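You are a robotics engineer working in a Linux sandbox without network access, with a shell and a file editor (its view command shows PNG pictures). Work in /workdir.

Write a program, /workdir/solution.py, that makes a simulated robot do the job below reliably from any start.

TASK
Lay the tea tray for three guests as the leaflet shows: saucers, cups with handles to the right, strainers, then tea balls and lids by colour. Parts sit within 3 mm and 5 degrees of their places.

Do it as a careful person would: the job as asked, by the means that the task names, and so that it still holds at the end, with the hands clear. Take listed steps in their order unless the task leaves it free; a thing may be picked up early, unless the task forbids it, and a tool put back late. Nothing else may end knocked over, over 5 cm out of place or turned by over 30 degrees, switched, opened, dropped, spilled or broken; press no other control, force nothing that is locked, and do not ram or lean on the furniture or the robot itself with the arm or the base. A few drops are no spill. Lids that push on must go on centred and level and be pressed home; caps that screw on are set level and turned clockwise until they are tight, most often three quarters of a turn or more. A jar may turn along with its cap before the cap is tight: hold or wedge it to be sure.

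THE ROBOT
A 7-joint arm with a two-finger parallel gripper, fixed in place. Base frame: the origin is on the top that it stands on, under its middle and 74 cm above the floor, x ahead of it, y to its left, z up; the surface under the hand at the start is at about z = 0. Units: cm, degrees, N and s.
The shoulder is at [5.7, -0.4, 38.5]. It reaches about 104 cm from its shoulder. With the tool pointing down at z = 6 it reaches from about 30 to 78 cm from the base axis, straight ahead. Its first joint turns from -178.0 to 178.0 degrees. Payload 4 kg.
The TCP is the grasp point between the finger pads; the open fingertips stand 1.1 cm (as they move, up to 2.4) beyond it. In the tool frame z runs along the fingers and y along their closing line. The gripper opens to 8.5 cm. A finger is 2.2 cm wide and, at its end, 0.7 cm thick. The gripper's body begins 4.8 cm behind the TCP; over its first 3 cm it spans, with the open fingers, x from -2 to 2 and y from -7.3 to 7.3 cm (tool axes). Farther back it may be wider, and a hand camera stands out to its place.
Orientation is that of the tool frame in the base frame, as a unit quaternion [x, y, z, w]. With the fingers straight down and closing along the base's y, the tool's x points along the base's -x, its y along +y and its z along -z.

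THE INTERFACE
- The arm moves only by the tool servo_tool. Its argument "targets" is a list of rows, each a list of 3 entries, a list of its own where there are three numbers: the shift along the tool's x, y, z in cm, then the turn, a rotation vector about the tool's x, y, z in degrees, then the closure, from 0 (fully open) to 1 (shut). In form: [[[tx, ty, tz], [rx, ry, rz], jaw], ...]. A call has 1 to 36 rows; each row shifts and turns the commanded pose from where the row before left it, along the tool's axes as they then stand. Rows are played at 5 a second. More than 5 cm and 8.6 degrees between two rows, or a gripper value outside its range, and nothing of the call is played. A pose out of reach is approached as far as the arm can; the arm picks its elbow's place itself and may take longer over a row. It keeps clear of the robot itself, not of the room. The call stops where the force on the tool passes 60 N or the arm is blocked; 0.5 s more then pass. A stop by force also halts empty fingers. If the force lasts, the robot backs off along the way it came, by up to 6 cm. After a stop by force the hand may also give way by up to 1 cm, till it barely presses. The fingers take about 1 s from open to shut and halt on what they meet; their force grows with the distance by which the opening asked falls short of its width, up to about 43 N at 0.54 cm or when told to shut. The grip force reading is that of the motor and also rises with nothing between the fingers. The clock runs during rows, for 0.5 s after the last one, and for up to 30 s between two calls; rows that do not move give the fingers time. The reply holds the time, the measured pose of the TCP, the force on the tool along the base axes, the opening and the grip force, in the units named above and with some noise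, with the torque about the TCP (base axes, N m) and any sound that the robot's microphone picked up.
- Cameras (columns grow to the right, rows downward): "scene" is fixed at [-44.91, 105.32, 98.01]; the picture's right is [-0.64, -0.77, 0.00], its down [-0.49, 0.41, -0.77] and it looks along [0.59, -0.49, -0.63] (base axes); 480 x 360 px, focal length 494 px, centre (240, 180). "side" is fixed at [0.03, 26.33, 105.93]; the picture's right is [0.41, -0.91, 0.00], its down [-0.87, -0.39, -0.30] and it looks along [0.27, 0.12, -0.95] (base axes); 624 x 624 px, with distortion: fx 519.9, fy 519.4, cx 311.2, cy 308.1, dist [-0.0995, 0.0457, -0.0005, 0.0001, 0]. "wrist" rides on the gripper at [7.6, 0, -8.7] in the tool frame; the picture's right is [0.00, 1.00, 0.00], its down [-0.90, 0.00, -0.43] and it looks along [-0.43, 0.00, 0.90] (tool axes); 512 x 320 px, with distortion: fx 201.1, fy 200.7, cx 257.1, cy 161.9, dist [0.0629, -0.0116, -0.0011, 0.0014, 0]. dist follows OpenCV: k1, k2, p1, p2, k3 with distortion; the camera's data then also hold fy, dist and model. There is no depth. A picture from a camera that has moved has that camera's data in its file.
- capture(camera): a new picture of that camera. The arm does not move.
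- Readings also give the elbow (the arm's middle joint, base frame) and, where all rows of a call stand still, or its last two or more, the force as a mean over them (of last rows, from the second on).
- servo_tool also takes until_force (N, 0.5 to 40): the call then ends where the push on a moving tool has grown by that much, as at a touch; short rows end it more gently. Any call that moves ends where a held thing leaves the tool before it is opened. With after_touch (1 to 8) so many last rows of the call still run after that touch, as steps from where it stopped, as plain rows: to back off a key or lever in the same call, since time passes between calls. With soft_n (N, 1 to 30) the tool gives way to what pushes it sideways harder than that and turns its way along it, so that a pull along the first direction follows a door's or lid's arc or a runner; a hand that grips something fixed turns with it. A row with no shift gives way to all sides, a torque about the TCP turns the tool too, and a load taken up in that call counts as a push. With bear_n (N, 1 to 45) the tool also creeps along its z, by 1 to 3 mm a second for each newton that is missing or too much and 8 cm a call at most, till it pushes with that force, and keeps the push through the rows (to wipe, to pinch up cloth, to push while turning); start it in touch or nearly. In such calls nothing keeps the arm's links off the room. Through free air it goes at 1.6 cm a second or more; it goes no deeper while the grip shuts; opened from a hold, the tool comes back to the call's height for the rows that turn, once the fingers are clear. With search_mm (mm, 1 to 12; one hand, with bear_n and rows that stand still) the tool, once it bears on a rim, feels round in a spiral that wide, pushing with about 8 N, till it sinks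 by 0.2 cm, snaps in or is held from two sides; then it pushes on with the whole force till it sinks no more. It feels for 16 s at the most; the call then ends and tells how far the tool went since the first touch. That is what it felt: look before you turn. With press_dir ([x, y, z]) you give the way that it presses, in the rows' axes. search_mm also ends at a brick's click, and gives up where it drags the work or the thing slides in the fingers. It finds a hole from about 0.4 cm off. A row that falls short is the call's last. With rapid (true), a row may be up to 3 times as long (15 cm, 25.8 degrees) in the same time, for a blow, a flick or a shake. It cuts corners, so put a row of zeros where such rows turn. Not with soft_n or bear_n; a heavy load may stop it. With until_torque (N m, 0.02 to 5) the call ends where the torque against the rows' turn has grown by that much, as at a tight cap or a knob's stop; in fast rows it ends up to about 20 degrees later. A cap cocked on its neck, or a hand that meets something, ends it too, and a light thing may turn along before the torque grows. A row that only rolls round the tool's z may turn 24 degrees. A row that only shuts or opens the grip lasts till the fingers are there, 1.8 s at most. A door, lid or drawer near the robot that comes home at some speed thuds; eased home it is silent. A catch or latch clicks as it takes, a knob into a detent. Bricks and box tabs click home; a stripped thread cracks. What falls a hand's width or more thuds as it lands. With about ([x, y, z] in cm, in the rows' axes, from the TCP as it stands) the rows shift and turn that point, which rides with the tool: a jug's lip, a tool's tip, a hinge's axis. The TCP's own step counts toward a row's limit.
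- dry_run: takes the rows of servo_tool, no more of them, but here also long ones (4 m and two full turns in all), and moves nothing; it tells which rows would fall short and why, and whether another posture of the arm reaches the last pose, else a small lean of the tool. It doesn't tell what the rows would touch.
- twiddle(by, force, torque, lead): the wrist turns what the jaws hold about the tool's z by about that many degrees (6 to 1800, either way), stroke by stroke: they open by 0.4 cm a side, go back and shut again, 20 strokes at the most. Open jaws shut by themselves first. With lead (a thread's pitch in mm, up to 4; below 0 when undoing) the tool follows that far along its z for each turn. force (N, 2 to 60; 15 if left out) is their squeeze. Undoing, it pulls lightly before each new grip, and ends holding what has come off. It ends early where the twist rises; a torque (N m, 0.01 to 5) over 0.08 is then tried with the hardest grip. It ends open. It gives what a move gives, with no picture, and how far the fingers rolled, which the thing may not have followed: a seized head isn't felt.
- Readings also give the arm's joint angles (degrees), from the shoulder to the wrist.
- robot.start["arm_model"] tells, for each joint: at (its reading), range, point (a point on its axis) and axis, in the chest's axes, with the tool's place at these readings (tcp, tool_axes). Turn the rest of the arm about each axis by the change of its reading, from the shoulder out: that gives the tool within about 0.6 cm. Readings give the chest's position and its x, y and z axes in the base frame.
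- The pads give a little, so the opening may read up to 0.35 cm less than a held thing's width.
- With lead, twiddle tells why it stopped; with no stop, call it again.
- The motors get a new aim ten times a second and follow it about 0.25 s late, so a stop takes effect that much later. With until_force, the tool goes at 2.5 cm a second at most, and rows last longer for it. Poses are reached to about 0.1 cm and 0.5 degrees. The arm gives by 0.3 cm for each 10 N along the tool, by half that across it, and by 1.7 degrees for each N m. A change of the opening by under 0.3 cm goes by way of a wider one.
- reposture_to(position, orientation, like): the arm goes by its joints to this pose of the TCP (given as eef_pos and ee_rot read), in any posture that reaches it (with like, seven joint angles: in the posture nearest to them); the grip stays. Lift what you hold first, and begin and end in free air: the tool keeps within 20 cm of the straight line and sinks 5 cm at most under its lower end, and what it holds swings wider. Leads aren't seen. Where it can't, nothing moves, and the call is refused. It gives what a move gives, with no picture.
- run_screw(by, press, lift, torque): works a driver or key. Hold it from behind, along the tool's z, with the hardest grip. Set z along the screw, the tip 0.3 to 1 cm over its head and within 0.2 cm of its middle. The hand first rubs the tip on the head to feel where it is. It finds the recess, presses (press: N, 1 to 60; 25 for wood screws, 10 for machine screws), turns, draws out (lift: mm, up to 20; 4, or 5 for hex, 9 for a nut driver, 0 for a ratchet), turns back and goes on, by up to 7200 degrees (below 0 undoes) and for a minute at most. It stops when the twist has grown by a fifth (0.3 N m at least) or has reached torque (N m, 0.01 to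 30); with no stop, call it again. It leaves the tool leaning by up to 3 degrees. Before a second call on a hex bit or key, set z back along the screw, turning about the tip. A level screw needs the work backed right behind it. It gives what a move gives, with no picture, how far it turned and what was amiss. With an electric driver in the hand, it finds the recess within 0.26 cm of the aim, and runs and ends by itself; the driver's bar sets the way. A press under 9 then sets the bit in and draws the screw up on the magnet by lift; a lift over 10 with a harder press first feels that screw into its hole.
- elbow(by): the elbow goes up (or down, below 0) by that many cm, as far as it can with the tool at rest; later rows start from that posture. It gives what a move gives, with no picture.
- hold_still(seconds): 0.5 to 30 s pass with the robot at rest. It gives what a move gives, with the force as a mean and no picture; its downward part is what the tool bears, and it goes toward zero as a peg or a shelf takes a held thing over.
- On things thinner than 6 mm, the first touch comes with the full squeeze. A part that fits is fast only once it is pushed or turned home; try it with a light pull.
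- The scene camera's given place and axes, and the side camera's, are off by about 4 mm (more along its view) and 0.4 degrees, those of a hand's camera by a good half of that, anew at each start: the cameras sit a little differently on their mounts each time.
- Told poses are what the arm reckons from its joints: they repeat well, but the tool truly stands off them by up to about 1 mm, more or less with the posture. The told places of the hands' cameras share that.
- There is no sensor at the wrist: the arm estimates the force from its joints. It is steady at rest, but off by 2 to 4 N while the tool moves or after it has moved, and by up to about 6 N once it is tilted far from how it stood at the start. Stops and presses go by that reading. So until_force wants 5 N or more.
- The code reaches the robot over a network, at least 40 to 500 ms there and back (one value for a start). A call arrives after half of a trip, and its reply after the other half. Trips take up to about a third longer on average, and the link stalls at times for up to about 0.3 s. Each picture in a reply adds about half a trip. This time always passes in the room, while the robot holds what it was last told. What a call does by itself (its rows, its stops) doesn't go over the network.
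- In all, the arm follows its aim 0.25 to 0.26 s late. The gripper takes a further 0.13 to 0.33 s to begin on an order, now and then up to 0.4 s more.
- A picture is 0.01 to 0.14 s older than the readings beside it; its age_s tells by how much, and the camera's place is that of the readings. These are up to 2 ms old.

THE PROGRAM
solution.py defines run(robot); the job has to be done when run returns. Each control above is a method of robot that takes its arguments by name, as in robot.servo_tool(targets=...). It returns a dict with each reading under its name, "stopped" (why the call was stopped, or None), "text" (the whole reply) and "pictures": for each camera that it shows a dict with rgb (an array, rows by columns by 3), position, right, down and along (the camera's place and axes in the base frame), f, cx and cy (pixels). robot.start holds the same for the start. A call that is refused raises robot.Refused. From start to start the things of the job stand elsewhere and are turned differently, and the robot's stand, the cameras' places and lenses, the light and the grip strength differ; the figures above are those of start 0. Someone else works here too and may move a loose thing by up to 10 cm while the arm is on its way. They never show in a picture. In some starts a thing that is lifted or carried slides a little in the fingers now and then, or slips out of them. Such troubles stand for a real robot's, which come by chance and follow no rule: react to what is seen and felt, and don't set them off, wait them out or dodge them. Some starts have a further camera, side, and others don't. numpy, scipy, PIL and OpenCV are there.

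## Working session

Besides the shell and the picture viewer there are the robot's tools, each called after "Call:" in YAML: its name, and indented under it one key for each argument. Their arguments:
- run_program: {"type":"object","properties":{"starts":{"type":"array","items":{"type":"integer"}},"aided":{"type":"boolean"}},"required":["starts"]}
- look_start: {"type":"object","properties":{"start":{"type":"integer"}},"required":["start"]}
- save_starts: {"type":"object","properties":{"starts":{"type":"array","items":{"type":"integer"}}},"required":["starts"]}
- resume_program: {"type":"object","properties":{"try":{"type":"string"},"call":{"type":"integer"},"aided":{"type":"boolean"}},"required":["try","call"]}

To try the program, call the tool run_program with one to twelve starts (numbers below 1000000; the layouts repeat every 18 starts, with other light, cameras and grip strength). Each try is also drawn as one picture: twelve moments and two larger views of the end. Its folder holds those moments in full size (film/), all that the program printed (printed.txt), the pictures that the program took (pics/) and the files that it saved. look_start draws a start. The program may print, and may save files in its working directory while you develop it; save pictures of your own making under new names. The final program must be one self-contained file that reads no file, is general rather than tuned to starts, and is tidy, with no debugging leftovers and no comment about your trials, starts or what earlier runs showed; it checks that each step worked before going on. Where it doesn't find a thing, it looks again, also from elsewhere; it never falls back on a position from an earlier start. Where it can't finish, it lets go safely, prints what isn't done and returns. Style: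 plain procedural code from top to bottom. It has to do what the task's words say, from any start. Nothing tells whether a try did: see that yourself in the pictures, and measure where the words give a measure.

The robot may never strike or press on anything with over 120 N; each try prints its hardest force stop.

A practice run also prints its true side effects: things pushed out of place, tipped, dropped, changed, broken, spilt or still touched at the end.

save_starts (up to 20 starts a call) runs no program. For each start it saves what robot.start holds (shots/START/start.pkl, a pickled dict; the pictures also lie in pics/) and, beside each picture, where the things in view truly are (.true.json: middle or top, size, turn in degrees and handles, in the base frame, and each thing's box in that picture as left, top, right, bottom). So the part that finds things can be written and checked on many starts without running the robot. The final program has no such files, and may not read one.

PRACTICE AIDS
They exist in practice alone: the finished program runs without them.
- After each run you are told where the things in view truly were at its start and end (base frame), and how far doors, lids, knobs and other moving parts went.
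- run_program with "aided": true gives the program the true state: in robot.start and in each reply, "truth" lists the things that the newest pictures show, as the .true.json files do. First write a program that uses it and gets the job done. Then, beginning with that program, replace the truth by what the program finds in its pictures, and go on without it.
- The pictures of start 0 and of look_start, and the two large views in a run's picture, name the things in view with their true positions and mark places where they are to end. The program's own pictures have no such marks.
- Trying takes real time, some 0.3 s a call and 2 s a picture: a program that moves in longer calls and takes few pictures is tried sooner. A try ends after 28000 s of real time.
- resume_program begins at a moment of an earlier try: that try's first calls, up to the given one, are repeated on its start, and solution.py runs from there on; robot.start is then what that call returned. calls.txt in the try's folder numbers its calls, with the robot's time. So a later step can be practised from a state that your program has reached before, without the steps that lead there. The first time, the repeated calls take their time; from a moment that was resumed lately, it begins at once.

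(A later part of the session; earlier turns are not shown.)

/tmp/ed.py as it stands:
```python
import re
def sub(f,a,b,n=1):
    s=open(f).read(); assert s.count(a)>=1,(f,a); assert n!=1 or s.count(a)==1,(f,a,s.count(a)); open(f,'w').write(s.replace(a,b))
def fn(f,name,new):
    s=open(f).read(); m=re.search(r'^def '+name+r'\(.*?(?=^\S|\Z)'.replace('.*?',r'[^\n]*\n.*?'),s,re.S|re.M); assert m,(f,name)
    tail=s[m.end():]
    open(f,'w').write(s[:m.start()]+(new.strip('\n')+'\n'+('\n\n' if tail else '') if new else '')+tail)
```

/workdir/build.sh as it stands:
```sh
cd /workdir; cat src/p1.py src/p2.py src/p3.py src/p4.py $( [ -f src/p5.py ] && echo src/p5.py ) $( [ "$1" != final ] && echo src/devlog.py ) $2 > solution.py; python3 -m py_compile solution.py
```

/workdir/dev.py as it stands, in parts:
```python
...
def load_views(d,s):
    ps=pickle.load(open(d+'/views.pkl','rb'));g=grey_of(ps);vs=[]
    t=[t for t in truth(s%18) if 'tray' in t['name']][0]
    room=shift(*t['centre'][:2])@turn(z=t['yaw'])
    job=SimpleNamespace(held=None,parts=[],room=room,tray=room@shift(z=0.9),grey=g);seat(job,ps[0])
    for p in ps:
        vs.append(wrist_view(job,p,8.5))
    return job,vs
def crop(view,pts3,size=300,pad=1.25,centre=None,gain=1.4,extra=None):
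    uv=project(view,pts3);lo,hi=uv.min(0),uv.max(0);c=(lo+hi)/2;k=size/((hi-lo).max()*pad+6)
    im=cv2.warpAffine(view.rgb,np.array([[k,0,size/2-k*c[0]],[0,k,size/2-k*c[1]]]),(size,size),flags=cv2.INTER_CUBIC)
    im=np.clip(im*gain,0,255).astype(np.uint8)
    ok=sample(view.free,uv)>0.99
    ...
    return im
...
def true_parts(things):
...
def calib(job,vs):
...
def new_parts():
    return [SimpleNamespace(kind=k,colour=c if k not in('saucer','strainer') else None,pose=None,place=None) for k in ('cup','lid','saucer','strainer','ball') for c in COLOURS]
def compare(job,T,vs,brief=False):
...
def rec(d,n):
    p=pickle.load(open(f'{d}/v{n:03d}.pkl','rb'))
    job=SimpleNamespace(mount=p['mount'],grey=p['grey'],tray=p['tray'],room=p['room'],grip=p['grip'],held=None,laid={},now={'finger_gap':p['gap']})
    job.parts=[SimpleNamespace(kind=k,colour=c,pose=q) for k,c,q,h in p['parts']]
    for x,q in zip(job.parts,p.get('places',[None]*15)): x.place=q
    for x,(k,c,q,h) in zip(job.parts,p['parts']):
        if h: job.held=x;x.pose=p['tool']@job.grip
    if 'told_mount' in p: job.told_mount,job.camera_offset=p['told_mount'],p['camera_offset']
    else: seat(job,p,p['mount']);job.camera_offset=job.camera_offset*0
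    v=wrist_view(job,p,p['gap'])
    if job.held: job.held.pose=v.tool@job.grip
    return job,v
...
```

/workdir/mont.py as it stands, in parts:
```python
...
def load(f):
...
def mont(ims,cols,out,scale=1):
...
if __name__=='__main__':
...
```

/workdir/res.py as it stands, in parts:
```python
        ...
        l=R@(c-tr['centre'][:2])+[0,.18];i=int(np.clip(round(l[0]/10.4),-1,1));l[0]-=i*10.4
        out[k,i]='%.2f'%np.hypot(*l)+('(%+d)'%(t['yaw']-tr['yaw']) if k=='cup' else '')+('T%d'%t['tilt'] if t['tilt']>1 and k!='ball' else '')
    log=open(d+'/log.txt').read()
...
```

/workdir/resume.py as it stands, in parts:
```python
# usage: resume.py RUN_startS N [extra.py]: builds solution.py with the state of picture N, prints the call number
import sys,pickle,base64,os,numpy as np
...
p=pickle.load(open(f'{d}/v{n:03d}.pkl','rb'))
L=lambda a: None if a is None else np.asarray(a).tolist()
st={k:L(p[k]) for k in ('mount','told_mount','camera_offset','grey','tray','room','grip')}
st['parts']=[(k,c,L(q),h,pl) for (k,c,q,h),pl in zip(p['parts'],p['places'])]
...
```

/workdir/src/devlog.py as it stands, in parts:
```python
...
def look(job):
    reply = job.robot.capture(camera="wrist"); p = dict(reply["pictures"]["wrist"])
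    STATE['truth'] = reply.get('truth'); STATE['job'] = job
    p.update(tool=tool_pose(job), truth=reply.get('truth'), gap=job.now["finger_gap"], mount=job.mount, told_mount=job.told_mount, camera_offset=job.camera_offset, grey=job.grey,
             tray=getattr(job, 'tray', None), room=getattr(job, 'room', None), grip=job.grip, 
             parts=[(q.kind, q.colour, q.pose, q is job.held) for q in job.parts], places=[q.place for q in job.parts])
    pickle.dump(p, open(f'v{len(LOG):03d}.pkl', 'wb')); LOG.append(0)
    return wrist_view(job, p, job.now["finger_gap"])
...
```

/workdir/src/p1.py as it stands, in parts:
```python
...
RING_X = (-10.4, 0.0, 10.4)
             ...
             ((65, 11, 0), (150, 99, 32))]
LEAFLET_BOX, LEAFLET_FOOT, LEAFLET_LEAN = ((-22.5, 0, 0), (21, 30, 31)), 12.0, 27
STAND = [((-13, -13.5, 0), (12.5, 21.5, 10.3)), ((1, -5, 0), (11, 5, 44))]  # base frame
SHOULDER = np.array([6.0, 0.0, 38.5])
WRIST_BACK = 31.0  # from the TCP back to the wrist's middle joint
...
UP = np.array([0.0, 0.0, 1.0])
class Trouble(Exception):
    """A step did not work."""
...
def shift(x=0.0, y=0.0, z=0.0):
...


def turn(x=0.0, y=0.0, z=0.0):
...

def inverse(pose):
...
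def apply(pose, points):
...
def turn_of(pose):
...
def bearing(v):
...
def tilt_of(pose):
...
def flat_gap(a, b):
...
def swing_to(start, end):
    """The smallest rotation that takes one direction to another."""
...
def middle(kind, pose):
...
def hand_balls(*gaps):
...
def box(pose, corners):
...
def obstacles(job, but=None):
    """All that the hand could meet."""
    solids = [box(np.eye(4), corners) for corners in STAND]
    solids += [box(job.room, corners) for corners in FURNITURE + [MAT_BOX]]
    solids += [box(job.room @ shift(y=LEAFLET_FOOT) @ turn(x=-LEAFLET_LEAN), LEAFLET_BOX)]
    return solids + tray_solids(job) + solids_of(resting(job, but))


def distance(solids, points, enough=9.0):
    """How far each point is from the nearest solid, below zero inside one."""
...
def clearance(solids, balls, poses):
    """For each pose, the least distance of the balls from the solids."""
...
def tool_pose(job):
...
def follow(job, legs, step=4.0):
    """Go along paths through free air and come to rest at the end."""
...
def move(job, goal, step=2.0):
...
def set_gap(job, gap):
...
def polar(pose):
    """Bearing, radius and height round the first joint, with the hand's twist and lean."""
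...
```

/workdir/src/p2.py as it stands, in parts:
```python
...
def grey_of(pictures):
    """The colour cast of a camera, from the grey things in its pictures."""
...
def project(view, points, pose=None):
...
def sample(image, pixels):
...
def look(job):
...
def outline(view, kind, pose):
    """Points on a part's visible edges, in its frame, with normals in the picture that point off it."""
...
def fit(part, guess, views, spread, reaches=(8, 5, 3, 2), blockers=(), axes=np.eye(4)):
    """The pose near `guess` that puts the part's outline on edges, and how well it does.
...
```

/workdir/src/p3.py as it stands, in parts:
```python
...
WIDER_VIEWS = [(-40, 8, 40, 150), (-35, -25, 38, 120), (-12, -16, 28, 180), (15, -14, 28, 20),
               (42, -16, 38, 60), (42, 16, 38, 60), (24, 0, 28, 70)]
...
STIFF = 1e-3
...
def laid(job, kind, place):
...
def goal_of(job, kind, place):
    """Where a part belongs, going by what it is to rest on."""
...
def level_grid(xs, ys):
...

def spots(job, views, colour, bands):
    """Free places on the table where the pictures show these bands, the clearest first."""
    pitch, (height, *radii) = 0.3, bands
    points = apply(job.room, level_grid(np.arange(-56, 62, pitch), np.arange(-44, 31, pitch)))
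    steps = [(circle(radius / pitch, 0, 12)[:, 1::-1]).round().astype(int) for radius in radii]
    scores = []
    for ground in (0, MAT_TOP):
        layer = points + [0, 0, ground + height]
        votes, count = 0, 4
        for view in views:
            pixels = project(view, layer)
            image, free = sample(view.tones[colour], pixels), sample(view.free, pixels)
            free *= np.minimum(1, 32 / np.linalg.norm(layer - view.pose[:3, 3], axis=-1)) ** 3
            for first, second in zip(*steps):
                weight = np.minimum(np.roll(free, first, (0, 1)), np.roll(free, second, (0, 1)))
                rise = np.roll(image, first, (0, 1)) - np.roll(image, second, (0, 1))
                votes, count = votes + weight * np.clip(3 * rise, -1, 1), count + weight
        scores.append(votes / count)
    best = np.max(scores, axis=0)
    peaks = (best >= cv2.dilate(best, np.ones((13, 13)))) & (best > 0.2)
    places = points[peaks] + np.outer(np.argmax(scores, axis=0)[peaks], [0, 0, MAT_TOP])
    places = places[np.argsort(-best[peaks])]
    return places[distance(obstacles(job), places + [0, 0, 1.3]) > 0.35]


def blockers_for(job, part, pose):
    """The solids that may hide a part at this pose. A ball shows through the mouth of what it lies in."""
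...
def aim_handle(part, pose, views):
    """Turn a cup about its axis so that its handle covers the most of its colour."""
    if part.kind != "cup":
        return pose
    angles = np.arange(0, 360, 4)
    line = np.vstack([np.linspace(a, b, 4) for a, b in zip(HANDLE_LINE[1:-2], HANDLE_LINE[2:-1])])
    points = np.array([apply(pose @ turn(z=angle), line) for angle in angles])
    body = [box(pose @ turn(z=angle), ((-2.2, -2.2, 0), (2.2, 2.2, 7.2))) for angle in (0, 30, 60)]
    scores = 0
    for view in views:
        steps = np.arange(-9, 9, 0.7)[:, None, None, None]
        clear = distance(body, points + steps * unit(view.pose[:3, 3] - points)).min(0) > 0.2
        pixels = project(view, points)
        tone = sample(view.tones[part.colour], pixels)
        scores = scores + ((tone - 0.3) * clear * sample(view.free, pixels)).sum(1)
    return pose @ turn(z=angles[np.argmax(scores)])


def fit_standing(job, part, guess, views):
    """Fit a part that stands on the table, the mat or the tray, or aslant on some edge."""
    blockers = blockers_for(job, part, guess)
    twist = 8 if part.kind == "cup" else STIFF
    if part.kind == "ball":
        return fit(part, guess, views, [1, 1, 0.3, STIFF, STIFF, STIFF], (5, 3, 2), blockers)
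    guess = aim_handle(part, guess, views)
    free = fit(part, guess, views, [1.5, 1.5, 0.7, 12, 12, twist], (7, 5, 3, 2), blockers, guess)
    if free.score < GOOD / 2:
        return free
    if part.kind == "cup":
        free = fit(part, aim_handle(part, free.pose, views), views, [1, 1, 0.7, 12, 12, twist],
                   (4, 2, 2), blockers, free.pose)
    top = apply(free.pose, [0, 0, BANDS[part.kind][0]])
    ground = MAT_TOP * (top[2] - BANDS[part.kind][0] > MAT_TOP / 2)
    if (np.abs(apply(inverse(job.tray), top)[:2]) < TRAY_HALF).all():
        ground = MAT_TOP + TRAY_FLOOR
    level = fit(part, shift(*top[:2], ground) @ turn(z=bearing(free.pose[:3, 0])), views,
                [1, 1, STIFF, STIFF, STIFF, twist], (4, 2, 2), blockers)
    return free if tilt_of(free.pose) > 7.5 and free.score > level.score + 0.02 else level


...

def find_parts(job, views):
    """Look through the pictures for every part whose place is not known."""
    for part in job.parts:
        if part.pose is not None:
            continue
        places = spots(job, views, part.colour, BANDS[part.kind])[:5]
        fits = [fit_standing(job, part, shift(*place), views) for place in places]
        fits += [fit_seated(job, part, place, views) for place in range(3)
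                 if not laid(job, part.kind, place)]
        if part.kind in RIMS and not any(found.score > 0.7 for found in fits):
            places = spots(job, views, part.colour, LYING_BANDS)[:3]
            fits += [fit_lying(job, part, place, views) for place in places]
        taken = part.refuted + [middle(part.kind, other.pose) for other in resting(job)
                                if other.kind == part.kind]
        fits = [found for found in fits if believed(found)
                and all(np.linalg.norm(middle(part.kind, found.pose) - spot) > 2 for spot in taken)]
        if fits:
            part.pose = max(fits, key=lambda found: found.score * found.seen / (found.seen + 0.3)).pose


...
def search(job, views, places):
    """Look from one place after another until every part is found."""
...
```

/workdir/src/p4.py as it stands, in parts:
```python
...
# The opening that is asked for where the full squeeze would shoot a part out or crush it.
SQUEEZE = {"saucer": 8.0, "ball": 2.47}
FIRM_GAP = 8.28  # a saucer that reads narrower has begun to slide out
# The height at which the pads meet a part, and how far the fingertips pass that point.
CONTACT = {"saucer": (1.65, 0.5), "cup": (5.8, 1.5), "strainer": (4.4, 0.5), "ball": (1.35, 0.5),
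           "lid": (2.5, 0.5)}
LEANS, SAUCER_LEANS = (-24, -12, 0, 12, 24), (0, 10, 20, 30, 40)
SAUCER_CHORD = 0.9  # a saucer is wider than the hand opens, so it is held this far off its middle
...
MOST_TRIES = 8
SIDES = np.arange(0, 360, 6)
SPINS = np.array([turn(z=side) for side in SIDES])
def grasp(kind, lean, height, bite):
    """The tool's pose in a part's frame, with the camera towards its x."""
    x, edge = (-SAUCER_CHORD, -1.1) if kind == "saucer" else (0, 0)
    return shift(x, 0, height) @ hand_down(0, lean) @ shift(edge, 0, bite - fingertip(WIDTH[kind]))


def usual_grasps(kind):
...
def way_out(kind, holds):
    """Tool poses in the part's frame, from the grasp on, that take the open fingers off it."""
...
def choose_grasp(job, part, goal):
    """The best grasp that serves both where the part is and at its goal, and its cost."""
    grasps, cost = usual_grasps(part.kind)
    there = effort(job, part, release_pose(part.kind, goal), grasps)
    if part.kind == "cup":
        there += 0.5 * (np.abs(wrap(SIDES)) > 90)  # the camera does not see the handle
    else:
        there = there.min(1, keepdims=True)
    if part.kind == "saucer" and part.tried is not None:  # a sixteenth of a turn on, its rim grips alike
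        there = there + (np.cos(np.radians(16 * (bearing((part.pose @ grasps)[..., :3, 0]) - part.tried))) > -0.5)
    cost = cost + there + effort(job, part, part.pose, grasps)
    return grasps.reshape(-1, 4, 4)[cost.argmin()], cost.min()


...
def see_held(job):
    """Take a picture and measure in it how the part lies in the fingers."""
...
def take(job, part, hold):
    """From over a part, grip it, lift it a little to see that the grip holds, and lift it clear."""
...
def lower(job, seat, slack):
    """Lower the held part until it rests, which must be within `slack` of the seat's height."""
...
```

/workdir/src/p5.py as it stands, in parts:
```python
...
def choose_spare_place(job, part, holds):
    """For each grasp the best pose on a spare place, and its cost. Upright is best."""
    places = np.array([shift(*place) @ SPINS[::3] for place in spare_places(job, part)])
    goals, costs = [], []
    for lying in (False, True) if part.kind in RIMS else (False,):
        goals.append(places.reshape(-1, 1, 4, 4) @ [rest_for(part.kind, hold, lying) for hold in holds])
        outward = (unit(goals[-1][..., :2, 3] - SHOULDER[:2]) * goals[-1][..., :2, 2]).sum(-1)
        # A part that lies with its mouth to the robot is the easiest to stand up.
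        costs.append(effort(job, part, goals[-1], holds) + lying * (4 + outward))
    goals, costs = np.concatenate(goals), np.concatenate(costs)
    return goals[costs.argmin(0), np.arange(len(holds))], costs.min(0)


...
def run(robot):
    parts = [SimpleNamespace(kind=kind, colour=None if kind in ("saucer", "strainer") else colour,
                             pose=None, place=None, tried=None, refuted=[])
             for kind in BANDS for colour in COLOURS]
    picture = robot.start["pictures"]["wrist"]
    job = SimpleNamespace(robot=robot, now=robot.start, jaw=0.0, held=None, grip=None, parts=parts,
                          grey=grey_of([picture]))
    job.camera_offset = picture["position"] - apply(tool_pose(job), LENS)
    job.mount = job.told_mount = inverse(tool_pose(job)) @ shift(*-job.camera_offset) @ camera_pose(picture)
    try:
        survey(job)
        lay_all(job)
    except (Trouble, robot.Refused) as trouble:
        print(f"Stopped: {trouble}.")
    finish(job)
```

```bash
cd /workdir && cp -r src src_v3 && cat > /tmp/e1.py <<'E'
exec(open('/tmp/ed.py').read())
sub('src/p1.py',"LEAFLET_BOX, LEAFLET_FOOT, LEAFLET_LEAN = ((-22.5, 0, 0), (21, 30, 31)), 12.0, 27","LEAFLET_HALF, LEAFLET_HEIGHT, LEAFLET_FOOT, LEAFLET_LEAN = 21.0, 31.0, 12.0, 29")
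sub('src/p1.py',"""    solids += [box(job.room @ shift(y=LEAFLET_FOOT) @ turn(x=-LEAFLET_LEAN), LEAFLET_BOX)]
""","""    solids += [box(job.room @ job.leaflet, ((-LEAFLET_HALF, -0.3, 0), (LEAFLET_HALF, 30, LEAFLET_HEIGHT)))]
""")
sub('src/p3.py',"""def spots(job""",'''def fit_leaflet(job, views):
    """Shift the leaflet so that its sides and its foot lie where the pictures turn bright."""
    corners = np.array([(-1, 0, 1), (-1, 0, 0), (1, 0, 0), (1, 0, 1)]) * [LEAFLET_HALF, 0, LEAFLET_HEIGHT]
    rim = np.vstack([np.linspace(a, b, 30)[3:-3] for a, b in zip(corners, corners[1:])])
    inward = np.repeat([(0.5, 0, 0), (0, 0, 0.8), (-0.5, 0, 0)], 24, axis=0)
    shifts = level_grid(np.arange(-5, 5, 0.2), np.arange(-2, 2, 0.2)).reshape(-1, 1, 3)
    scores = 0
    for view in views:
        inner, outer = (project(view, apply(job.room, apply(job.leaflet, points) + shifts))
                        for points in (rim + inward, rim - inward / 2))
        rise = sample(view.tones[None], inner) - sample(view.tones[None], outer)
        scores = scores + (rise * sample(view.free, inner) * sample(view.free, outer)).sum(1)
    job.leaflet = shift(*shifts[np.argmax(scores), 0]) @ job.leaflet


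def spots(job''')
sub('src/p3.py',"""    find_parts(job, views)
    search(job, views, WIDER_VIEWS)""","""    fit_leaflet(job, views)
    find_parts(job, views)
    search(job, views, WIDER_VIEWS)""")
sub('src/p5.py',"""                          grey=grey_of([picture]))""","""                          grey=grey_of([picture]), leaflet=shift(y=LEAFLET_FOOT) @ turn(x=-LEAFLET_LEAN))""")
sub('src/p4.py','"ball": 2.47','"ball": 2.515')
sub('src/p4.py','(0, 10, 20, 30, 40)','(0, 10, 20, 30, 40, 48)')
sub('src/devlog.py',"grip=job.grip, ","grip=job.grip, leaflet=job.leaflet,")
sub('dev.py',"laid={},","laid={},leaflet=p.get('leaflet',shift(y=12)@turn(x=-29)),")
sub('dev.py',"room=room,tray","room=room,leaflet=shift(y=12)@turn(x=-29),tray")
sub('dev.py',"pose=q) for","pose=q,tried=None,refuted=[]) for")
sub('resume.py',"'room','grip')}","'room','grip','leaflet') if k in p}")
E
python3 /tmp/e1.py; cat > t24.py <<'E'
exec(open('dev.py').read())
for d in sorted(glob.glob('runs/00[789]_start*'),key=lambda d:int(d.split('start')[1])%18):
    if not glob.glob(d+'/views.pkl'): continue
    job,vs=load_views(d,int(d.split('start')[1]));calib(job,vs);job.room=shift(z=-.9)@job.tray
    t=time.time();fit_leaflet(job,vs);print(d,job.leaflet[:3,3],round(time.time()-t,2))
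d='runs/022_start9';job,_=rec(d,30);vs=[]
for n in range(8):
    j,v=rec(d,n);v.pose=v.tool@job.mount;vs.append(v)
fit_leaflet(job,vs);print(job.leaflet[:3,3])
part=max([p for p in job.parts if p.kind=='saucer'],key=lambda p:p.pose[0,3]+p.pose[1,3])
balls=hand_balls(8.4,8.5)
for lean in (30,35,40,45,50,55):
    g=SPINS@grasp('saucer',lean,*CONTACT['saucer'])
    ways=way_out('saucer',g);tools=part.pose@ways
    wr=tools[...,:3,3]-WRIST_BACK*tools[...,:3,2]-SHOULDER;span=np.linalg.norm(wr,axis=-1).max(0)
    print(lean,[(int(SIDES[i]),float(span[i].round(1)),clearance(obstacles(job,part),balls,tools[:,i]).round(1).tolist()) for i in range(6,1,-1) if span[i]<74])
t=tools[3,4];D=distance(obstacles(job,part),apply(t,balls[:,:3]))-balls[:,3];print(balls[D.argsort()[:5]],np.sort(D)[:5])
E
python3 t24.py
```

```text
runs/007_start0 [-0.8 12.6  0. ] 0.08
runs/008_start19 [ 1.8 12.2  0. ] 0.07
runs/007_start2 [-2.  11.8  0. ] 0.07
runs/008_start20 [-2.2 12.   0. ] 0.07
runs/008_start23 [ 0.  11.4  0. ] 0.07
runs/008_start25 [ 0.  11.4  0. ] 0.07
runs/008_start27 [ 0.  11.4  0. ] 0.07
runs/008_start30 [-1.4 12.4  0. ] 0.07
[ 0.  11.2  0. ]
30 [(36, 73.0, [0.1, -0.3, -0.7, -0.9]), (30, 73.8, [0.1, 0.1, -0.0, -0.2])]
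35 [(36, 71.2, [-0.0, -0.6, -0.8, -1.1]), (30, 72.1, [-0.0, -0.2, -0.3, -0.1]), (24, 73.3, [-0.0, -0.0, 0.5, 0.8])]
40 [(36, 69.5, [-0.2, -1.0, -1.1, -1.0]), (30, 70.6, [-0.1, -0.5, -0.6, -0.2]), (24, 71.9, [-0.1, -0.1, 0.3, 0.8]), (18, 73.4, [-0.1, -0.1, 1.0, 1.9])]
45 [(36, 68.2, [-0.5, -1.2, -1.4, -1.2]), (30, 69.4, [-0.3, -0.7, -0.7, -0.3]), (24, 70.8, [-0.3, -0.3, 0.2, 0.8]), (18, 72.5, [-0.3, -0.3, 0.9, 2.0])]
50 [(36, 67.1, [-0.7, -1.5, -1.7, -1.2]), (30, 68.4, [-0.4, -0.9, -0.8, -0.2]), (24, 70.0, [-0.4, -0.4, 0.0, 0.9]), (18, 71.8, [-0.4, -0.4, 0.8, 2.0]), (12, 73.9, [-0.4, -0.4, 0.8, 2.8])]
55 [(36, 66.3, [-0.9, -1.7, -1.9, -1.2]), (30, 67.7, [-0.4, -1.1, -0.9, -0.3]), (24, 69.4, [-0.4, -0.4, -0.1, 0.8]), (18, 71.4, [-0.4, -0.4, 0.6, 2.0]), (12, 73.6, [-0.4, -0.4, 0.6, 2.3])]
[[-1.1   6.45 -2.6   0.  ]
 [-1.1   6.4  -2.56  0.  ]
 [ 1.    6.4  -3.96  1.  ]
 [ 1.    6.45 -4.    1.  ]
 [ 0.    6.45 -2.6   0.  ]] [0.78 0.8  0.89 0.89 0.89]
```

```bash
cd /workdir && cat > /tmp/e1.py <<'E'
exec(open('/tmp/ed.py').read())
sub('src/p4.py','(0, 10, 20, 30, 40, 48)','(0, 10, 20, 30, 37, 43)')
sub('src/p4.py','''    x, edge = (-SAUCER_CHORD, -1.1) if kind == "saucer" else (0, 0)
''','''    x, edge = (-SAUCER_CHORD, -1.1) if kind == "saucer" else (0, 0)
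    if kind == "saucer":  # the lower edge of a leaning finger has to stay off the ground
        bite = min(bite, (height - 0.15 - 2.2 * np.sin(np.radians(lean))) / np.cos(np.radians(lean)))
''')
sub('src/p4.py','''    if part.kind == "saucer" and part.tried is not None:  # a sixteenth of a turn on, its rim grips alike
        there = there + (np.cos(np.radians(16 * (bearing((part.pose @ grasps)[..., :3, 0]) - part.tried))) > -0.5)
''','''    if part.kind in ALIKE and part.tried is not None:
        turned = bearing((part.pose @ grasps)[..., :3, 0]) - part.tried
        there = there + (np.cos(np.radians(ALIKE[part.kind] * turned)) > -0.5)
''')
sub('src/p4.py','''FIRM_GAP =''','''ALIKE = {"saucer": 16, "ball": 2}  # on so many sides a grip that has failed would be the same
FIRM_GAP =''')
sub('src/p3.py','''    if part.kind == "ball":
        return fit(part, guess, views, [1, 1, 0.3, STIFF, STIFF, STIFF], (5, 3, 2), blockers)
    guess = aim_handle(part, guess, views)
    free = fit(part, guess, views, [1.5, 1.5, 0.7, 12, 12, twist], (7, 5, 3, 2), blockers, guess)
''','''    tilt = STIFF if part.kind == "ball" else 12
    guess = aim_handle(part, guess, views)
    free = fit(part, guess, views, [1.5, 1.5, 0.7, tilt, tilt, twist], (7, 5, 3, 2), blockers, guess)
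''')
E
python3 /tmp/e1.py; sed -i 's/for lean in (30,35,40,45,50,55)/for lean in (30,37,43)/; s/^t=tools.*/print(choose_grasp(job,part,goal_of(job,"saucer",2))[1])/; s/^for d in sorted.*/for d in []:/' t24.py; python3 t24.py; python3 t6.py runs/008_start25 | tail -8 | cut -c1-150; python3 t6.py runs/008_start27 | tail -8 | cut -c1-150
```

```text
[ 0.  11.2  0. ]
30 [(36, 73.0, [0.2, -0.3, -0.7, -0.9]), (30, 73.8, [0.2, 0.1, -0.0, -0.1])]
37 [(36, 70.3, [-0.1, -0.9, -1.0, -0.9]), (30, 71.3, [0.2, -0.3, -0.4, -0.1]), (24, 72.5, [0.2, 0.2, 0.4, 0.9]), (18, 74.0, [0.2, 0.2, 1.1, 2.0])]
43 [(36, 68.3, [-0.6, -1.3, -1.4, -1.0]), (30, 69.5, [-0.1, -0.5, -0.5, 0.1]), (24, 70.9, [0.2, 0.2, 0.1, 1.1]), (18, 72.6, [0.2, 0.2, 1.0, 2.3])]
5.928288868851368Traceback (most recent call last):
  File "/workdir/t6.py", line 5, in <module>
    job.parts=new_parts();t0=time.time();find_parts(job,vs);print(s,'time',round(time.time()-t0),'mount',job.mount[:3,3],turn_of(job.mount),job.tray[:2,3])
                                         ~~~~~~~~~~^^^^^^^^
  File "<string>", line 912, in find_parts
AttributeError: 'types.SimpleNamespace' object has no attribute 'refuted'
Traceback (most recent call last):
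  File "/workdir/t6.py", line 5, in <module>
    job.parts=new_parts();t0=time.time();find_parts(job,vs);print(s,'time',round(time.time()-t0),'mount',job.mount[:3,3],turn_of(job.mount),job.tray[:2,3])
                                         ~~~~~~~~~~^^^^^^^^
  File "<string>", line 912, in find_parts
AttributeError: 'types.SimpleNamespace' object has no attribute 'refuted'
```

```bash
cd /workdir && cat > /tmp/e1.py <<'E'
exec(open('/tmp/ed.py').read())
sub('src/p4.py','np.arange(0, 360, 6)','np.arange(0, 360, 4)')
sub('src/p5.py','SPINS[::3]','SPINS[::5]')
sub('src/p3.py','''    return free if tilt_of(free.pose) > 7.5 and free.score > level.score + 0.02 else level
''','''    aslant = tilt_of(free.pose) > 7.5 and free.score > level.score + 0.02
    return free if aslant or free.score > level.score + 0.15 else level
''')
sub('dev.py',"pose=None,place=None) for","pose=None,place=None,refuted=[],tried=None) for")
E
python3 /tmp/e1.py; python3 t6.py runs/008_start25 | tail -8 | cut -c1-150; python3 t6.py runs/008_start27 | tail -8 | cut -c1-150
sed -i "s/out\[k,i\]='%.2f'%np.hypot(\*l)/out[k,i]=('%+.0f%+.0f'%tuple(l*100) if len(sys.argv)>2 else '%.2f'%np.hypot(*l))/" res.py; python3 res.py 022 s; python3 res.py 019 s; python3 res.py 021 s;  sed -n '1,200p' runs/022_start9/log.txt | grep -A44 "HOVER red cup" | grep -v "^  review" | cut -c1-150 | head -12
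```

```text
25 time 9 mount [ 7.48  0.16 -8.92] [-19.75 -20.11  88.46] [37.61 40.06]
   cup green [-0.08 -0.1   0.12] tilt 14 15 yaw 0 score 0.87 seen 1.3
   lid green [-0.01  0.05  0.  ] tilt 18 18 yaw 0 score 0.83 seen 4.6
27 time 8 mount [ 7.62 -0.   -8.32] [-19.94 -19.88  88.25] [37.8  40.08]
022_start2 sa -7+4 +0+4 -8+4 | cu -11+9(+1) -19+9(+1) +2+11(+0) | st -14-3 -21+11 -8+4 | ba -28+11 -21+25 -8+18 | li -21-10 -21+11 -15+11 | laid 15 t 672.0 cpu 32 !! 1
022_start5 sa -10-2 -10-2 -10-2 | cu -5+18(+0) -5+16(+1) -5+8(+0) | st +0+8 -10+18 -20+8 | ba -1390-1812 - -20+18 | li -10+8 +360-2352T16 -20+8 | laid 13 t 653.5 cpu 31 !! 8
022_start7 sa -10-2 -0-2 -0-2 | cu +5-2(+0) -5+6(+1) -5-2(+0) | st +0-12 -20-2 -10-2 | ba -10-2 -20-2 -10+8 | li -10-12 -10-12 -10-2 | laid 15 t 539.1 cpu 25 !! 0
022_start9 sa -10-2 -10-2 - | cu -15+8(+0) -15-4(+1) +2652+943(-57) | st -10-2 -30-2 +2290-1622 | ba -1010-482 -40+8 - | li +30-1222 -30-2 - | laid 10 t 457.0 cpu 23 !! 8
019_start1 sa -10-12 -0-2 +0-2 | cu -25-14(+1) -5+14(+2) -5+4(+2) | st - -20-2 -20-2 | ba -1110-1192 - - | li +50-1482 -100-2502 +90-2352T15 | laid 8 t 958.1 cpu 35 !! 1
019_start3 sa -10-2 -0-2 -10-2 | cu -15+11(+3) +5-4(+1) -5-2(+0) | st - -0-2 -0-12 | ba -1440-1202 - - | li +200-1482 - -280-1512 | laid 8 t 783.6 cpu 36 !! 0
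019_start4 sa -11-14 -1-12 -0-0 | cu +5-15(+4) -5+2(+2) -5+3(+2) | st - -10-2 -10+0 | ba -1676-885 - - | li -104-1372 -152-1800 -366-2034 | laid 8 t 719.8 cpu 36 !! 4
021_start3 sa +0-2 -0-2 -0-2 | cu -5+4(+2) +5-4(+1) +5-12(+0) | st +0-2 +10-12 +10-22 | ba -10-2 -0-12 -10-12 | li +10-12 +20-22 +20-22 | laid 15 t 487.4 cpu 5 !! 0
HOVER red cup [42.3 17.6  0.9] polar [ 26.  40.   7. -74.  -0.   0.] t 236.5
  refit red cup v39 s0.93/1.00 d [-0.05  0.02  0.01] err [-0.06  0.13  0.01] tilt 0.0/0 yaw -0.3
  held v40 s0.83/1.00 0.85 d [ 0.02  0.03 -0.  ] [ 0.  -0.   0.2] err [-0.07  0.12  0.01] tilt 0.5/1 yaw -0.9 gap 5.98 27.3
  held v41 s0.88/1.00 0.89 d [ 0.02  0.   -0.01] [-0.  0. -0.] err [-0.05  0.12  0.03] tilt 0.4/1 yaw -1.0 gap 5.98 27.0
  refit  saucer v41 s1.00/1.00 d [0.02 0.02 0.01] err [-0.03  0.05  0.01] tilt 0.0/0
  INPLACE  saucer [-0.04  0.01  0.01] tilt 0.0 
  held v42 s0.89/1.00 0.90 d [ 0.   -0.01 -0.01] [ 0.  -0.   0.1] err [-0.02  0.12  0.03] tilt 0.1/0 yaw -1.1 gap 5.98 27.6
  touch 0.02 [-0.1, -0.3, 1.0] [ 52.  51.   8. -99.   0.   0.]
  refit red cup v43 s0.90/1.00 d [ 0.03  0.17 -0.  ] err [-0.06  0.12 -0.02] tilt 0.8/0 yaw -0.1
  INPLACE red cup [-0.06  0.14 -0.  ] tilt 0.8 yaw 0.7
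HOVER  strainer [22.3 23.7  0.9] polar [55. 29.  7. -1.  0. -0.] t 268.4
  refit  strainer v44 s0.90/1.00 d [0.01 0.01 0.03] err [-0.02  0.09 -0.02] tilt 0.0/0
```

```bash
cd /workdir && cat > /tmp/x.py <<'E'
def experiment(job):
    part=job.held;goal=goal_of(job,'cup',1)
    def rel(p): return '%s%s'%((100*apply(inverse(goal),apply(p,[0,0,7]))[:2]).round().astype(int),turn_of(inverse(goal)@p).round(1))
    def see():
        v=look(job);return fit(part,goal,[v],[.7,.7,.15,2,2,5],(10,6,3,2,2)).pose
    for k in range(8):
        see_held(job);seat=goal@inverse(job.grip)
        move(job,shift(z=1.6)@seat,0.4);a=see_held(job).tool@job.grip
        if k%4==2: move(job,shift(z=0.08)@seat,0.2)
        else: lower(job,seat,0.5)
        b=tool_pose(job)@job.grip;c=see();f=job.now['force']
        if k%4==1: set_gap(job,6.3)
        if k%4==3: move(job,shift(z=0.05)@tool_pose(job),0.2)
        job.held=None;hold=inverse(job.grip);set_gap(job,7.8);d=see();part.pose=goal
        way=goal@way_out('cup',hold);follow(job,[way[:3]],.5);move(job,way[3]);e=see()
        print(k,'air',rel(a),'tool',rel(b),'%.2f'%(b[2,3]-goal[2,3]),'down',rel(c),'open',rel(d),'away',rel(e))
        part.pose=e;take(job,part,hold)
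    raise Trouble('end')
E
python3 resume.py 022_start9 42 /tmp/x.py
```

```text
call 134
```

Call:
resume_program:
  try: "022_start9"
  call: 134
  aided: true

```text
start 9: the program ran to its end; ended at 470 s after 133 calls; force stops 0; side effects: none; picture: runs/026_start9/film.png
truly, at the start (base frame, cm): bamboo tea tray middle [37.8, 40.0, 2.4], turned -90.0 degrees; saucer middle [58.4, 71.9, 1.0], turned 21.0 degrees; yellow tea cup middle [32.6, 3.5, 4.5], turned -92.0 degrees; tea strainer middle [32.3, 17.5, 3.2], turned -90.0 degrees; yellow tea ball middle [21.3, 59.0, 2.4], turned -90.0 degrees; yellow cup lid middle [11.3, 52.2, 1.7], turned 71.0 degrees; saucer middle [29.3, 75.0, 1.9], turned -90.0 degrees; red tea cup middle [42.3, 16.2, 4.5], turned -90.0 degrees; tea strainer middle [22.3, 23.6, 3.2], turned 93.0 degrees; red tea ball middle [20.0, 63.3, 2.2], turned -61.0 degrees; red cup lid middle [20.9, 32.4, 2.6], turned -105.0 degrees; saucer middle [40.3, 63.5, 1.9], turned -90.0 degrees; green tea cup middle [46.0, 2.4, 4.5], turned -147.0 degrees; tea strainer middle [21.4, 6.7, 3.2], turned 39.0 degrees; green tea ball middle [32.8, 60.5, 2.2], turned 81.0 degrees; green cup lid middle [25.4, 50.1, 2.6], turned -70.0 degrees
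truly, at the end (base frame, cm): bamboo tea tray middle [37.8, 40.0, 2.4], turned -90.0 degrees; saucer middle [58.4, 71.9, 1.0], turned 21.0 degrees; yellow tea cup middle [37.7, 49.3, 5.9], turned -90.0 degrees; tea strainer middle [32.3, 17.5, 3.2], turned -90.0 degrees; yellow tea ball middle [21.3, 59.0, 2.4], turned -90.0 degrees; yellow cup lid middle [11.3, 52.2, 1.7], turned 71.0 degrees; saucer middle [37.6, 40.1, 2.5], turned -164.0 degrees; red tea cup middle [38.0, 5.3, 4.5], turned -40.0 degrees; tea strainer middle [22.3, 23.6, 3.2], turned 93.0 degrees; red tea ball middle [20.0, 63.3, 2.2], turned -61.0 degrees; red cup lid middle [20.9, 32.4, 2.6], turned -105.0 degrees; saucer middle [37.6, 50.5, 2.5], turned -175.0 degrees; green tea cup middle [46.0, 2.4, 4.5], turned -147.0 degrees; tea strainer middle [21.4, 6.7, 3.2], turned 39.0 degrees; green tea ball middle [32.8, 60.5, 2.2], turned 81.0 degrees; green cup lid middle [25.4, 50.1, 2.6], turned -70.0 degrees
0 air [-4  4][-0.1  0.1  0.5] tool [-9 -2][0.  0.4 0.4] 0.02 down [0 0][0. 0. 0.] open [-15   2][0.1 0.6 0.3] away [-16  -3][0.  0.9 0.8]
1 air [-7 -1][ 0.1 -0.1 -0. ] tool [2 6][-0.1  0.2 -0. ] 0.02 down [0 0][0. 0. 0.] open [3 9][0.1 0.5 0.4] away [0 6][-0.   0.7  0.8]
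2 air [-2  7][-0.2  0.5  0.5] tool [ 3 -3][-0.  -0.2  0. ] 0.13 down [0 0][0. 0. 0.] open [-1  2][0.2 0.6 0.2] away [-5  0][-0.   0.8  0.7]
3 air [10  3][0.2 0.6 2.8] tool [-1  1][-0.  -0.3  2.8] 0.03 down [0 0][0. 0. 0.] open [-7  1][0.1 0.6 3.5] away [-8 -1][-0.1  0.9  3.9]
4 air [-10  -6][0.2 0.6 0.6] tool [-2  3][-0.1 -0.1  0.1] 0.04 down [0 0][0. 0. 0.] open [0 8][0.  0.5 0.5] away [-5  4][-0.2  0.6  0.9]
5 air [1 6][0.1 0.4 0.2] tool [-1  2][ 0.4 -0.1  0.1] 0.02 down [0 0][0. 0. 0.] open [-2  7][0.1 0.4 0.5] away [-3  6][-0.1  0.7  1. ]
6 air [1 6][0.1 0.4 0.4] tool [-3 -4][-0.  0. -0.] 0.06 down [0 0][0. 0. 0.] open [-7  0][0.2 0.4 0.1] away [-6 -3][-0.2  0.7  0.6]
7 air [6 0][0.1 0.6 0.5] tool [ 0 -3][ 0.3 -0.1  0.4] 0.03 down [0 0][0. 0. 0.] open [-5  1][0.3 0.6 0.6] away [-5  2][0.1 0.7 1.1]
Stopped: end.
Not done: saucer for the green guest, cup for the red guest, cup for the green guest, strainer for the yellow guest, strainer for the red guest, strainer for the green guest, ball for the yellow guest, ball for the red guest, ball for the green guest, lid for the yellow guest, lid for the red guest, lid for the green guest.
```

```bash
cd /workdir && cat > t25.py <<'E'
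exec(open('dev.py').read())
for d in sys.argv[1:]:
    d='runs/'+d;n=len(glob.glob(d+'/v*.pkl'));job,v=rec(d,n-1);_,v2=rec(d,n-2)
    T=true_parts([t for x in (v,v2) for t in x.picture['truth']]);tr=[t for t in v.picture['truth'] if 'tray' in t['name']][0]
    tt=shift(*tr['centre'][:2])@turn(z=tr['yaw'])@shift(y=-.18);print(d,job.tray[:2,3],round(bearing(job.tray[:3,0]),2),tt[:2,3])
    for k in ('saucer','cup','strainer','lid'):
        s=''
        for i in range(3):
            p=laid(job,k,i)
            if not p: s+=' '*27+'|';continue
            q=min([q for q in T if q.kind==k],key=lambda q:flat_gap(q.pose[:3,3],p.pose[:3,3]))
            f=lambda P,F:'%+3.0f %+3.0f'%tuple(100*(apply(inverse(F),P[:3,3])[:2]-[RING_X[i],0]))
            r=fit(p,p.pose,[v,v2],[.4,.4,.05,STIFF,STIFF,3 if k=='cup' else STIFF],(5,3,2),blockers_for(job,p,p.pose))
            s+=' %s ~%s T%s|'%(f(p.pose,job.tray),f(r.pose,job.tray),f(q.pose,tt))
        print(k[:3],s)
E
python3 t25.py 022_start2 022_start5 022_start7 022_start9
```

```text
runs/022_start2 [54.9   1.74] -134.89 [54.87  1.73]
sau   -2  +0 ~ -3  +7 T -7  +4|  +3  -2 ~ -3  +5 T +0  +4|  -4  -1 ~ -4  +5 T -8  +4|
cup   -6  +6 ~-13  +9 T-11  +9| -14  -1 ~-48  +3 T-19  +9|  -4  -0 ~ -4  +7 T +2 +11|
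str  -10  -7 ~-10  -7 T-14  -3| -19  +9 ~-19  +9 T-21 +11|  -3  -5 ~ -3  -5 T -8  +4|
lid  -17  -6 ~-14  -9 T-21 -10| -16  +4 ~-18  +8 T-21 +11|  -5  +8 ~ -8  +7 T-15 +11|
runs/022_start5 [37.61 40.12] -89.78 [37.62 40.  ]
sau   +0  +3 ~ -4  +8 T-10  -2|  +0  -6 ~ -1  +2 T-10  -2|  +5  -4 ~ -2  +1 T-10  -2|
cup   +3 +16 ~ -3 +22 T -5 +18|  +2 +12 ~-12 +10 T -5 +16|  +3  -2 ~ -2  +6 T -5  +8|
str   +3 +14 ~ +3 +14 T +0  +8|  -7 +19 ~ -5 +17 T-10 +18| -10  +6 ~-10  +6 T-20  +8|
lid   -5 +16 ~ -5 +13 T-10  +8|                           |  -8 +12 ~-13  +5 T-20  +8|
runs/022_start7 [37.63 39.99] -89.95 [37.62 40.  ]
sau   +1  -0 ~ -1  +5 T-10  -2|  +2  -3 ~ -1  +1 T +0  -2|  +1  +4 ~ +0  +5 T +0  -2|
cup   +2  +2 ~ -2  +0 T +5  -2|  +2  +9 ~-36  +2 T -5  +6|  +2  -1 ~ -3  +3 T -5  -2|
str   +4  -4 ~ +4  -4 T +0 -12| -18  +3 ~-18  +3 T-20  -2|  -7  +1 ~ -7  +1 T-10  -2|
lid   -9  -3 ~ -1  -5 T-10 -12|  -7  -2 ~-11  -5 T-10 -12|  -8  +3 ~ -6  -6 T-10  -2|
runs/022_start9 [37.6  40.13] -89.88 [37.62 40.  ]
sau   -0  -2 ~ -3  +0 T-10  -2|  -1  -4 ~ -5  -3 T-10  -2|                           |
cup  -13  -1 ~-18  +1 T-15  +8| -10  -5 ~-41  -2 T-15  -4|                           |
str   -6  -3 ~ -6  -3 T-10  -2| -22  -3 ~-22  -3 T-30  -2|                           |
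lid  -15  -5 ~-10  -6 T-20 -12| -23  -7 ~-25  -5 T-30  -2|                           |
```

```bash
cd /workdir && cat > t26.py <<'E'
import re,glob,sys,numpy as np
np.set_printoptions(precision=2,suppress=True,linewidth=170)
R={}
for d in sorted(sum([glob.glob('runs/%s*'%a) for a in sys.argv[1:]],[])):
    L=open(d+'/log.txt').read().split('\n');V=lambda s:np.array(s.split(),float)
    for i,l in enumerate(L):
        m=re.match(r'  touch (\S+) \[(.*?)\] \[(.*?)\]',l)
        if not m or not L[i+1].startswith('  refit') or 'err' not in L[i+1] or 'err' not in L[i-1] or not L[i-1].startswith('  held'): continue
        p=V(m[3]);a=np.radians(p[0]+p[3]);M=np.array([[np.cos(a),np.sin(a)],[-np.sin(a),np.cos(a)]])
        k=re.search(r'(saucer|cup|strainer|lid) v',L[i+1])[1]
        dd=V(re.search(r' d \[(.*?)\]',L[i+1])[1])[:2];e1=V(re.search(r'err \[(.*?)\]',L[i+1])[1])[:2];e0=V(re.search(r'err \[(.*?)\]',L[i-1])[1])[:2]
        R.setdefault(k,[]).append(np.r_[M@dd,M@(e1-e0),M@(dd-e1+e0),dd,p[0]+p[3],float(m[1])])
for k in R:
    A=np.array(R[k]);print(k,len(A),'d(hand) e1-e0 truemove d(base)','mean',A.mean(0)[:8],'sd',A.std(0)[:8])
print(np.array(R['strainer']))
E
python3 t26.py 019 021 022
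```

```text
saucer 20 d(hand) e1-e0 truemove d(base) mean [ 0.02 -0.02 -0.01  0.02  0.03 -0.04  0.02 -0.02] sd [0.03 0.05 0.04 0.04 0.04 0.07 0.03 0.05]
cup 20 d(hand) e1-e0 truemove d(base) mean [-0.04  0.02 -0.02 -0.   -0.02  0.02 -0.01  0.04] sd [0.09 0.05 0.07 0.05 0.06 0.06 0.06 0.08]
strainer 35 d(hand) e1-e0 truemove d(base) mean [-0.01  0.05  0.1   0.04 -0.11  0.01 -0.05  0.02] sd [0.06 0.05 0.07 0.04 0.09 0.05 0.06 0.05]
lid 13 d(hand) e1-e0 truemove d(base) mean [-0.03  0.02  0.01  0.   -0.03  0.01 -0.03 -0.01] sd [0.08 0.03 0.05 0.05 0.07 0.05 0.05 0.06]
[[ -0.01   0.09   0.24   0.07  -0.24   0.02  -0.08   0.04  60.     0.08]
 [ -0.03   0.11   0.11   0.09  -0.14   0.02  -0.11   0.04  54.     0.1 ]
 [  0.02   0.07   0.05   0.05  -0.02   0.02  -0.03   0.07  42.     0.08]
 [  0.04   0.11   0.15   0.11  -0.11   0.01  -0.08   0.09  60.    -0.01]
 [ -0.03   0.1    0.07   0.1   -0.09   0.    -0.1    0.03  59.     0.1 ]
 [  0.04   0.16   0.14   0.04  -0.09   0.12  -0.12   0.12  60.     0.01]
 [ -0.05   0.13   0.15   0.03  -0.21   0.1   -0.14   0.02  60.     0.03]
 [  0.     0.12   0.03   0.06  -0.03   0.05  -0.1    0.06  60.     0.09]
 [  0.03  -0.01   0.09   0.06  -0.06  -0.07   0.02   0.02  60.    -0.04]
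 [ -0.    -0.03   0.05   0.04  -0.05  -0.06   0.02  -0.02  54.     0.02]
 [ -0.09  -0.03  -0.02   0.03  -0.07  -0.06  -0.06  -0.07  30.     0.03]
 [ -0.09   0.06   0.1   -0.01  -0.19   0.07  -0.1   -0.05  60.    -0.  ]
 [ -0.04   0.07   0.23   0.06  -0.27   0.01  -0.08   0.    60.    -0.04]
 [ -0.03   0.02   0.16  -0.04  -0.2    0.06  -0.03  -0.02  60.    -0.02]
 [  0.01   0.04   0.18   0.06  -0.17  -0.02  -0.03   0.03  60.    -0.05]
 [  0.     0.04   0.18  -0.02  -0.18   0.06  -0.03   0.02  60.    -0.04]
 [ -0.01   0.06   0.17   0.07  -0.18  -0.01  -0.06   0.02  60.    -0.06]
 [ -0.05   0.11   0.14   0.04  -0.19   0.06  -0.12   0.01  60.    -0.  ]
 [  0.02   0.09   0.13   0.07  -0.11   0.02  -0.06   0.07  54.     0.06]
 [ -0.    -0.01  -0.04  -0.06   0.04   0.05  -0.    -0.01  30.     0.07]
 [ -0.16   0.04   0.17   0.09  -0.33  -0.05  -0.11  -0.12  60.    -0.01]
 [  0.03   0.04   0.16   0.1   -0.13  -0.05  -0.02   0.05  60.     0.04]
 [ -0.13   0.1    0.16   0.1   -0.29  -0.    -0.15  -0.06  60.     0.01]
 [ -0.08   0.07   0.04   0.08  -0.11  -0.01  -0.1   -0.03  60.     0.12]
 [  0.06   0.08   0.11   0.03  -0.05   0.05   0.04   0.09  12.     0.05]
 [  0.11   0.02   0.18  -0.06  -0.07   0.08   0.11   0.02   0.     0.01]
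 [ -0.07   0.04  -0.01   0.    -0.06   0.04  -0.04   0.07 -30.     0.05]
 [  0.01  -0.03   0.05   0.04  -0.04  -0.07   0.03  -0.01  60.     0.12]
 [  0.01  -0.     0.08   0.04  -0.07  -0.04   0.01   0.01  54.     0.08]
 [  0.11   0.     0.03   0.03   0.08  -0.02   0.07   0.08  47.     0.08]
 [ -0.01   0.02   0.06   0.05  -0.07  -0.03  -0.02   0.    60.     0.06]
 [  0.01  -0.01   0.08  -0.04  -0.07   0.03   0.01   0.    55.    -0.01]
 [ -0.01   0.04   0.1    0.07  -0.11  -0.03  -0.04   0.01  66.    -0.01]
 [ -0.06   0.1   -0.03   0.05  -0.03   0.04  -0.11   0.    60.     0.07]
 [  0.06   0.08   0.07   0.02  -0.01   0.05  -0.03   0.09  54.    -0.02]]
```

```bash
cd /workdir && cat > t27.py <<'E'
exec(open('dev.py').read())
# in-hand error against the error of the same run's free-standing fits
R={}
for d in sorted(sum([glob.glob('runs/%s*'%a) for a in sys.argv[1:]],[])):
    for n in range(8,len(glob.glob(d+'/v*.pkl'))):
        p=pickle.load(open(f'{d}/v{n:03d}.pkl','rb'))
        if not any(h and k=='strainer' for k,c,q,h in p['parts']) or 'told_mount' not in p: continue
        job,v=rec(d,n);part=job.held;guess=v.tool@job.grip;axes=swing_to(v.tool[:3,2],-guess[:3,2])@v.tool
        if tilt_of(guess)>3: continue
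        ts=[t for t in p['truth'] if 'strainer' in t['name']]
        if not ts: continue
        t=min(ts,key=lambda t:np.linalg.norm(middle('strainer',guess)-t['centre']))
        row=[]
        for tilt in (STIFF,3):
            f=fit(part,guess,[v.unloaded],[.5,.2,.4,tilt/2,tilt,STIFF],(12,7,4,2,2),(),axes)
            row+=[*axes[:3,:3].T@(middle('strainer',f.pose)-t['centre']),f.score,turn_of(inverse(axes)@swing_to(UP,f.pose[:3,2])@axes)[1]]
        R.setdefault(d,[]).append(row+[t['tilt'],polar(v.tool)[4:].round().sum()]);last=(d,n)
        if n%9==0: R.setdefault('im',[]).append(crop(v.unloaded,apply(f.pose,outline(v,'strainer',f.pose)[0])[::2],480,1.1))
mont(R.pop('im')[:6],3,'pics/m.png')
for d in R: print(d,len(R[d]),np.median(R[d],axis=0))
E
python3 t27.py 019 022
```

```text
runs/019_start1 37 [-0.04 -0.02 -0.03  0.87 -0.09 -0.14 -0.03  0.03  0.89 -1.33  0.    0.  ]
runs/019_start3 41 [-0.13  0.05  0.06  0.92 -0.   -0.13  0.05  0.07  0.93 -0.08  2.   -1.  ]
runs/019_start4 31 [-0.13  0.03 -0.01  0.86  0.01 -0.19  0.02  0.05  0.88 -0.85  1.    0.  ]
runs/022_start2 9 [-0.12 -0.   -0.01  0.87  0.06 -0.16  0.01  0.03  0.88 -0.57  0.   13.  ]
runs/022_start5 9 [ 0.01  0.02 -0.01  0.86  0.19 -0.07  0.02  0.04  0.88 -0.76  0.    0.  ]
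runs/022_start7 9 [-0.05  0.1   0.01  0.87 -0.05 -0.09  0.09  0.04  0.88 -0.84  0.    7.  ]
runs/022_start9 6 [-0.02 -0.03  0.03  0.88  0.06 -0.1  -0.02  0.1   0.9  -1.27  0.    0.  ]
```

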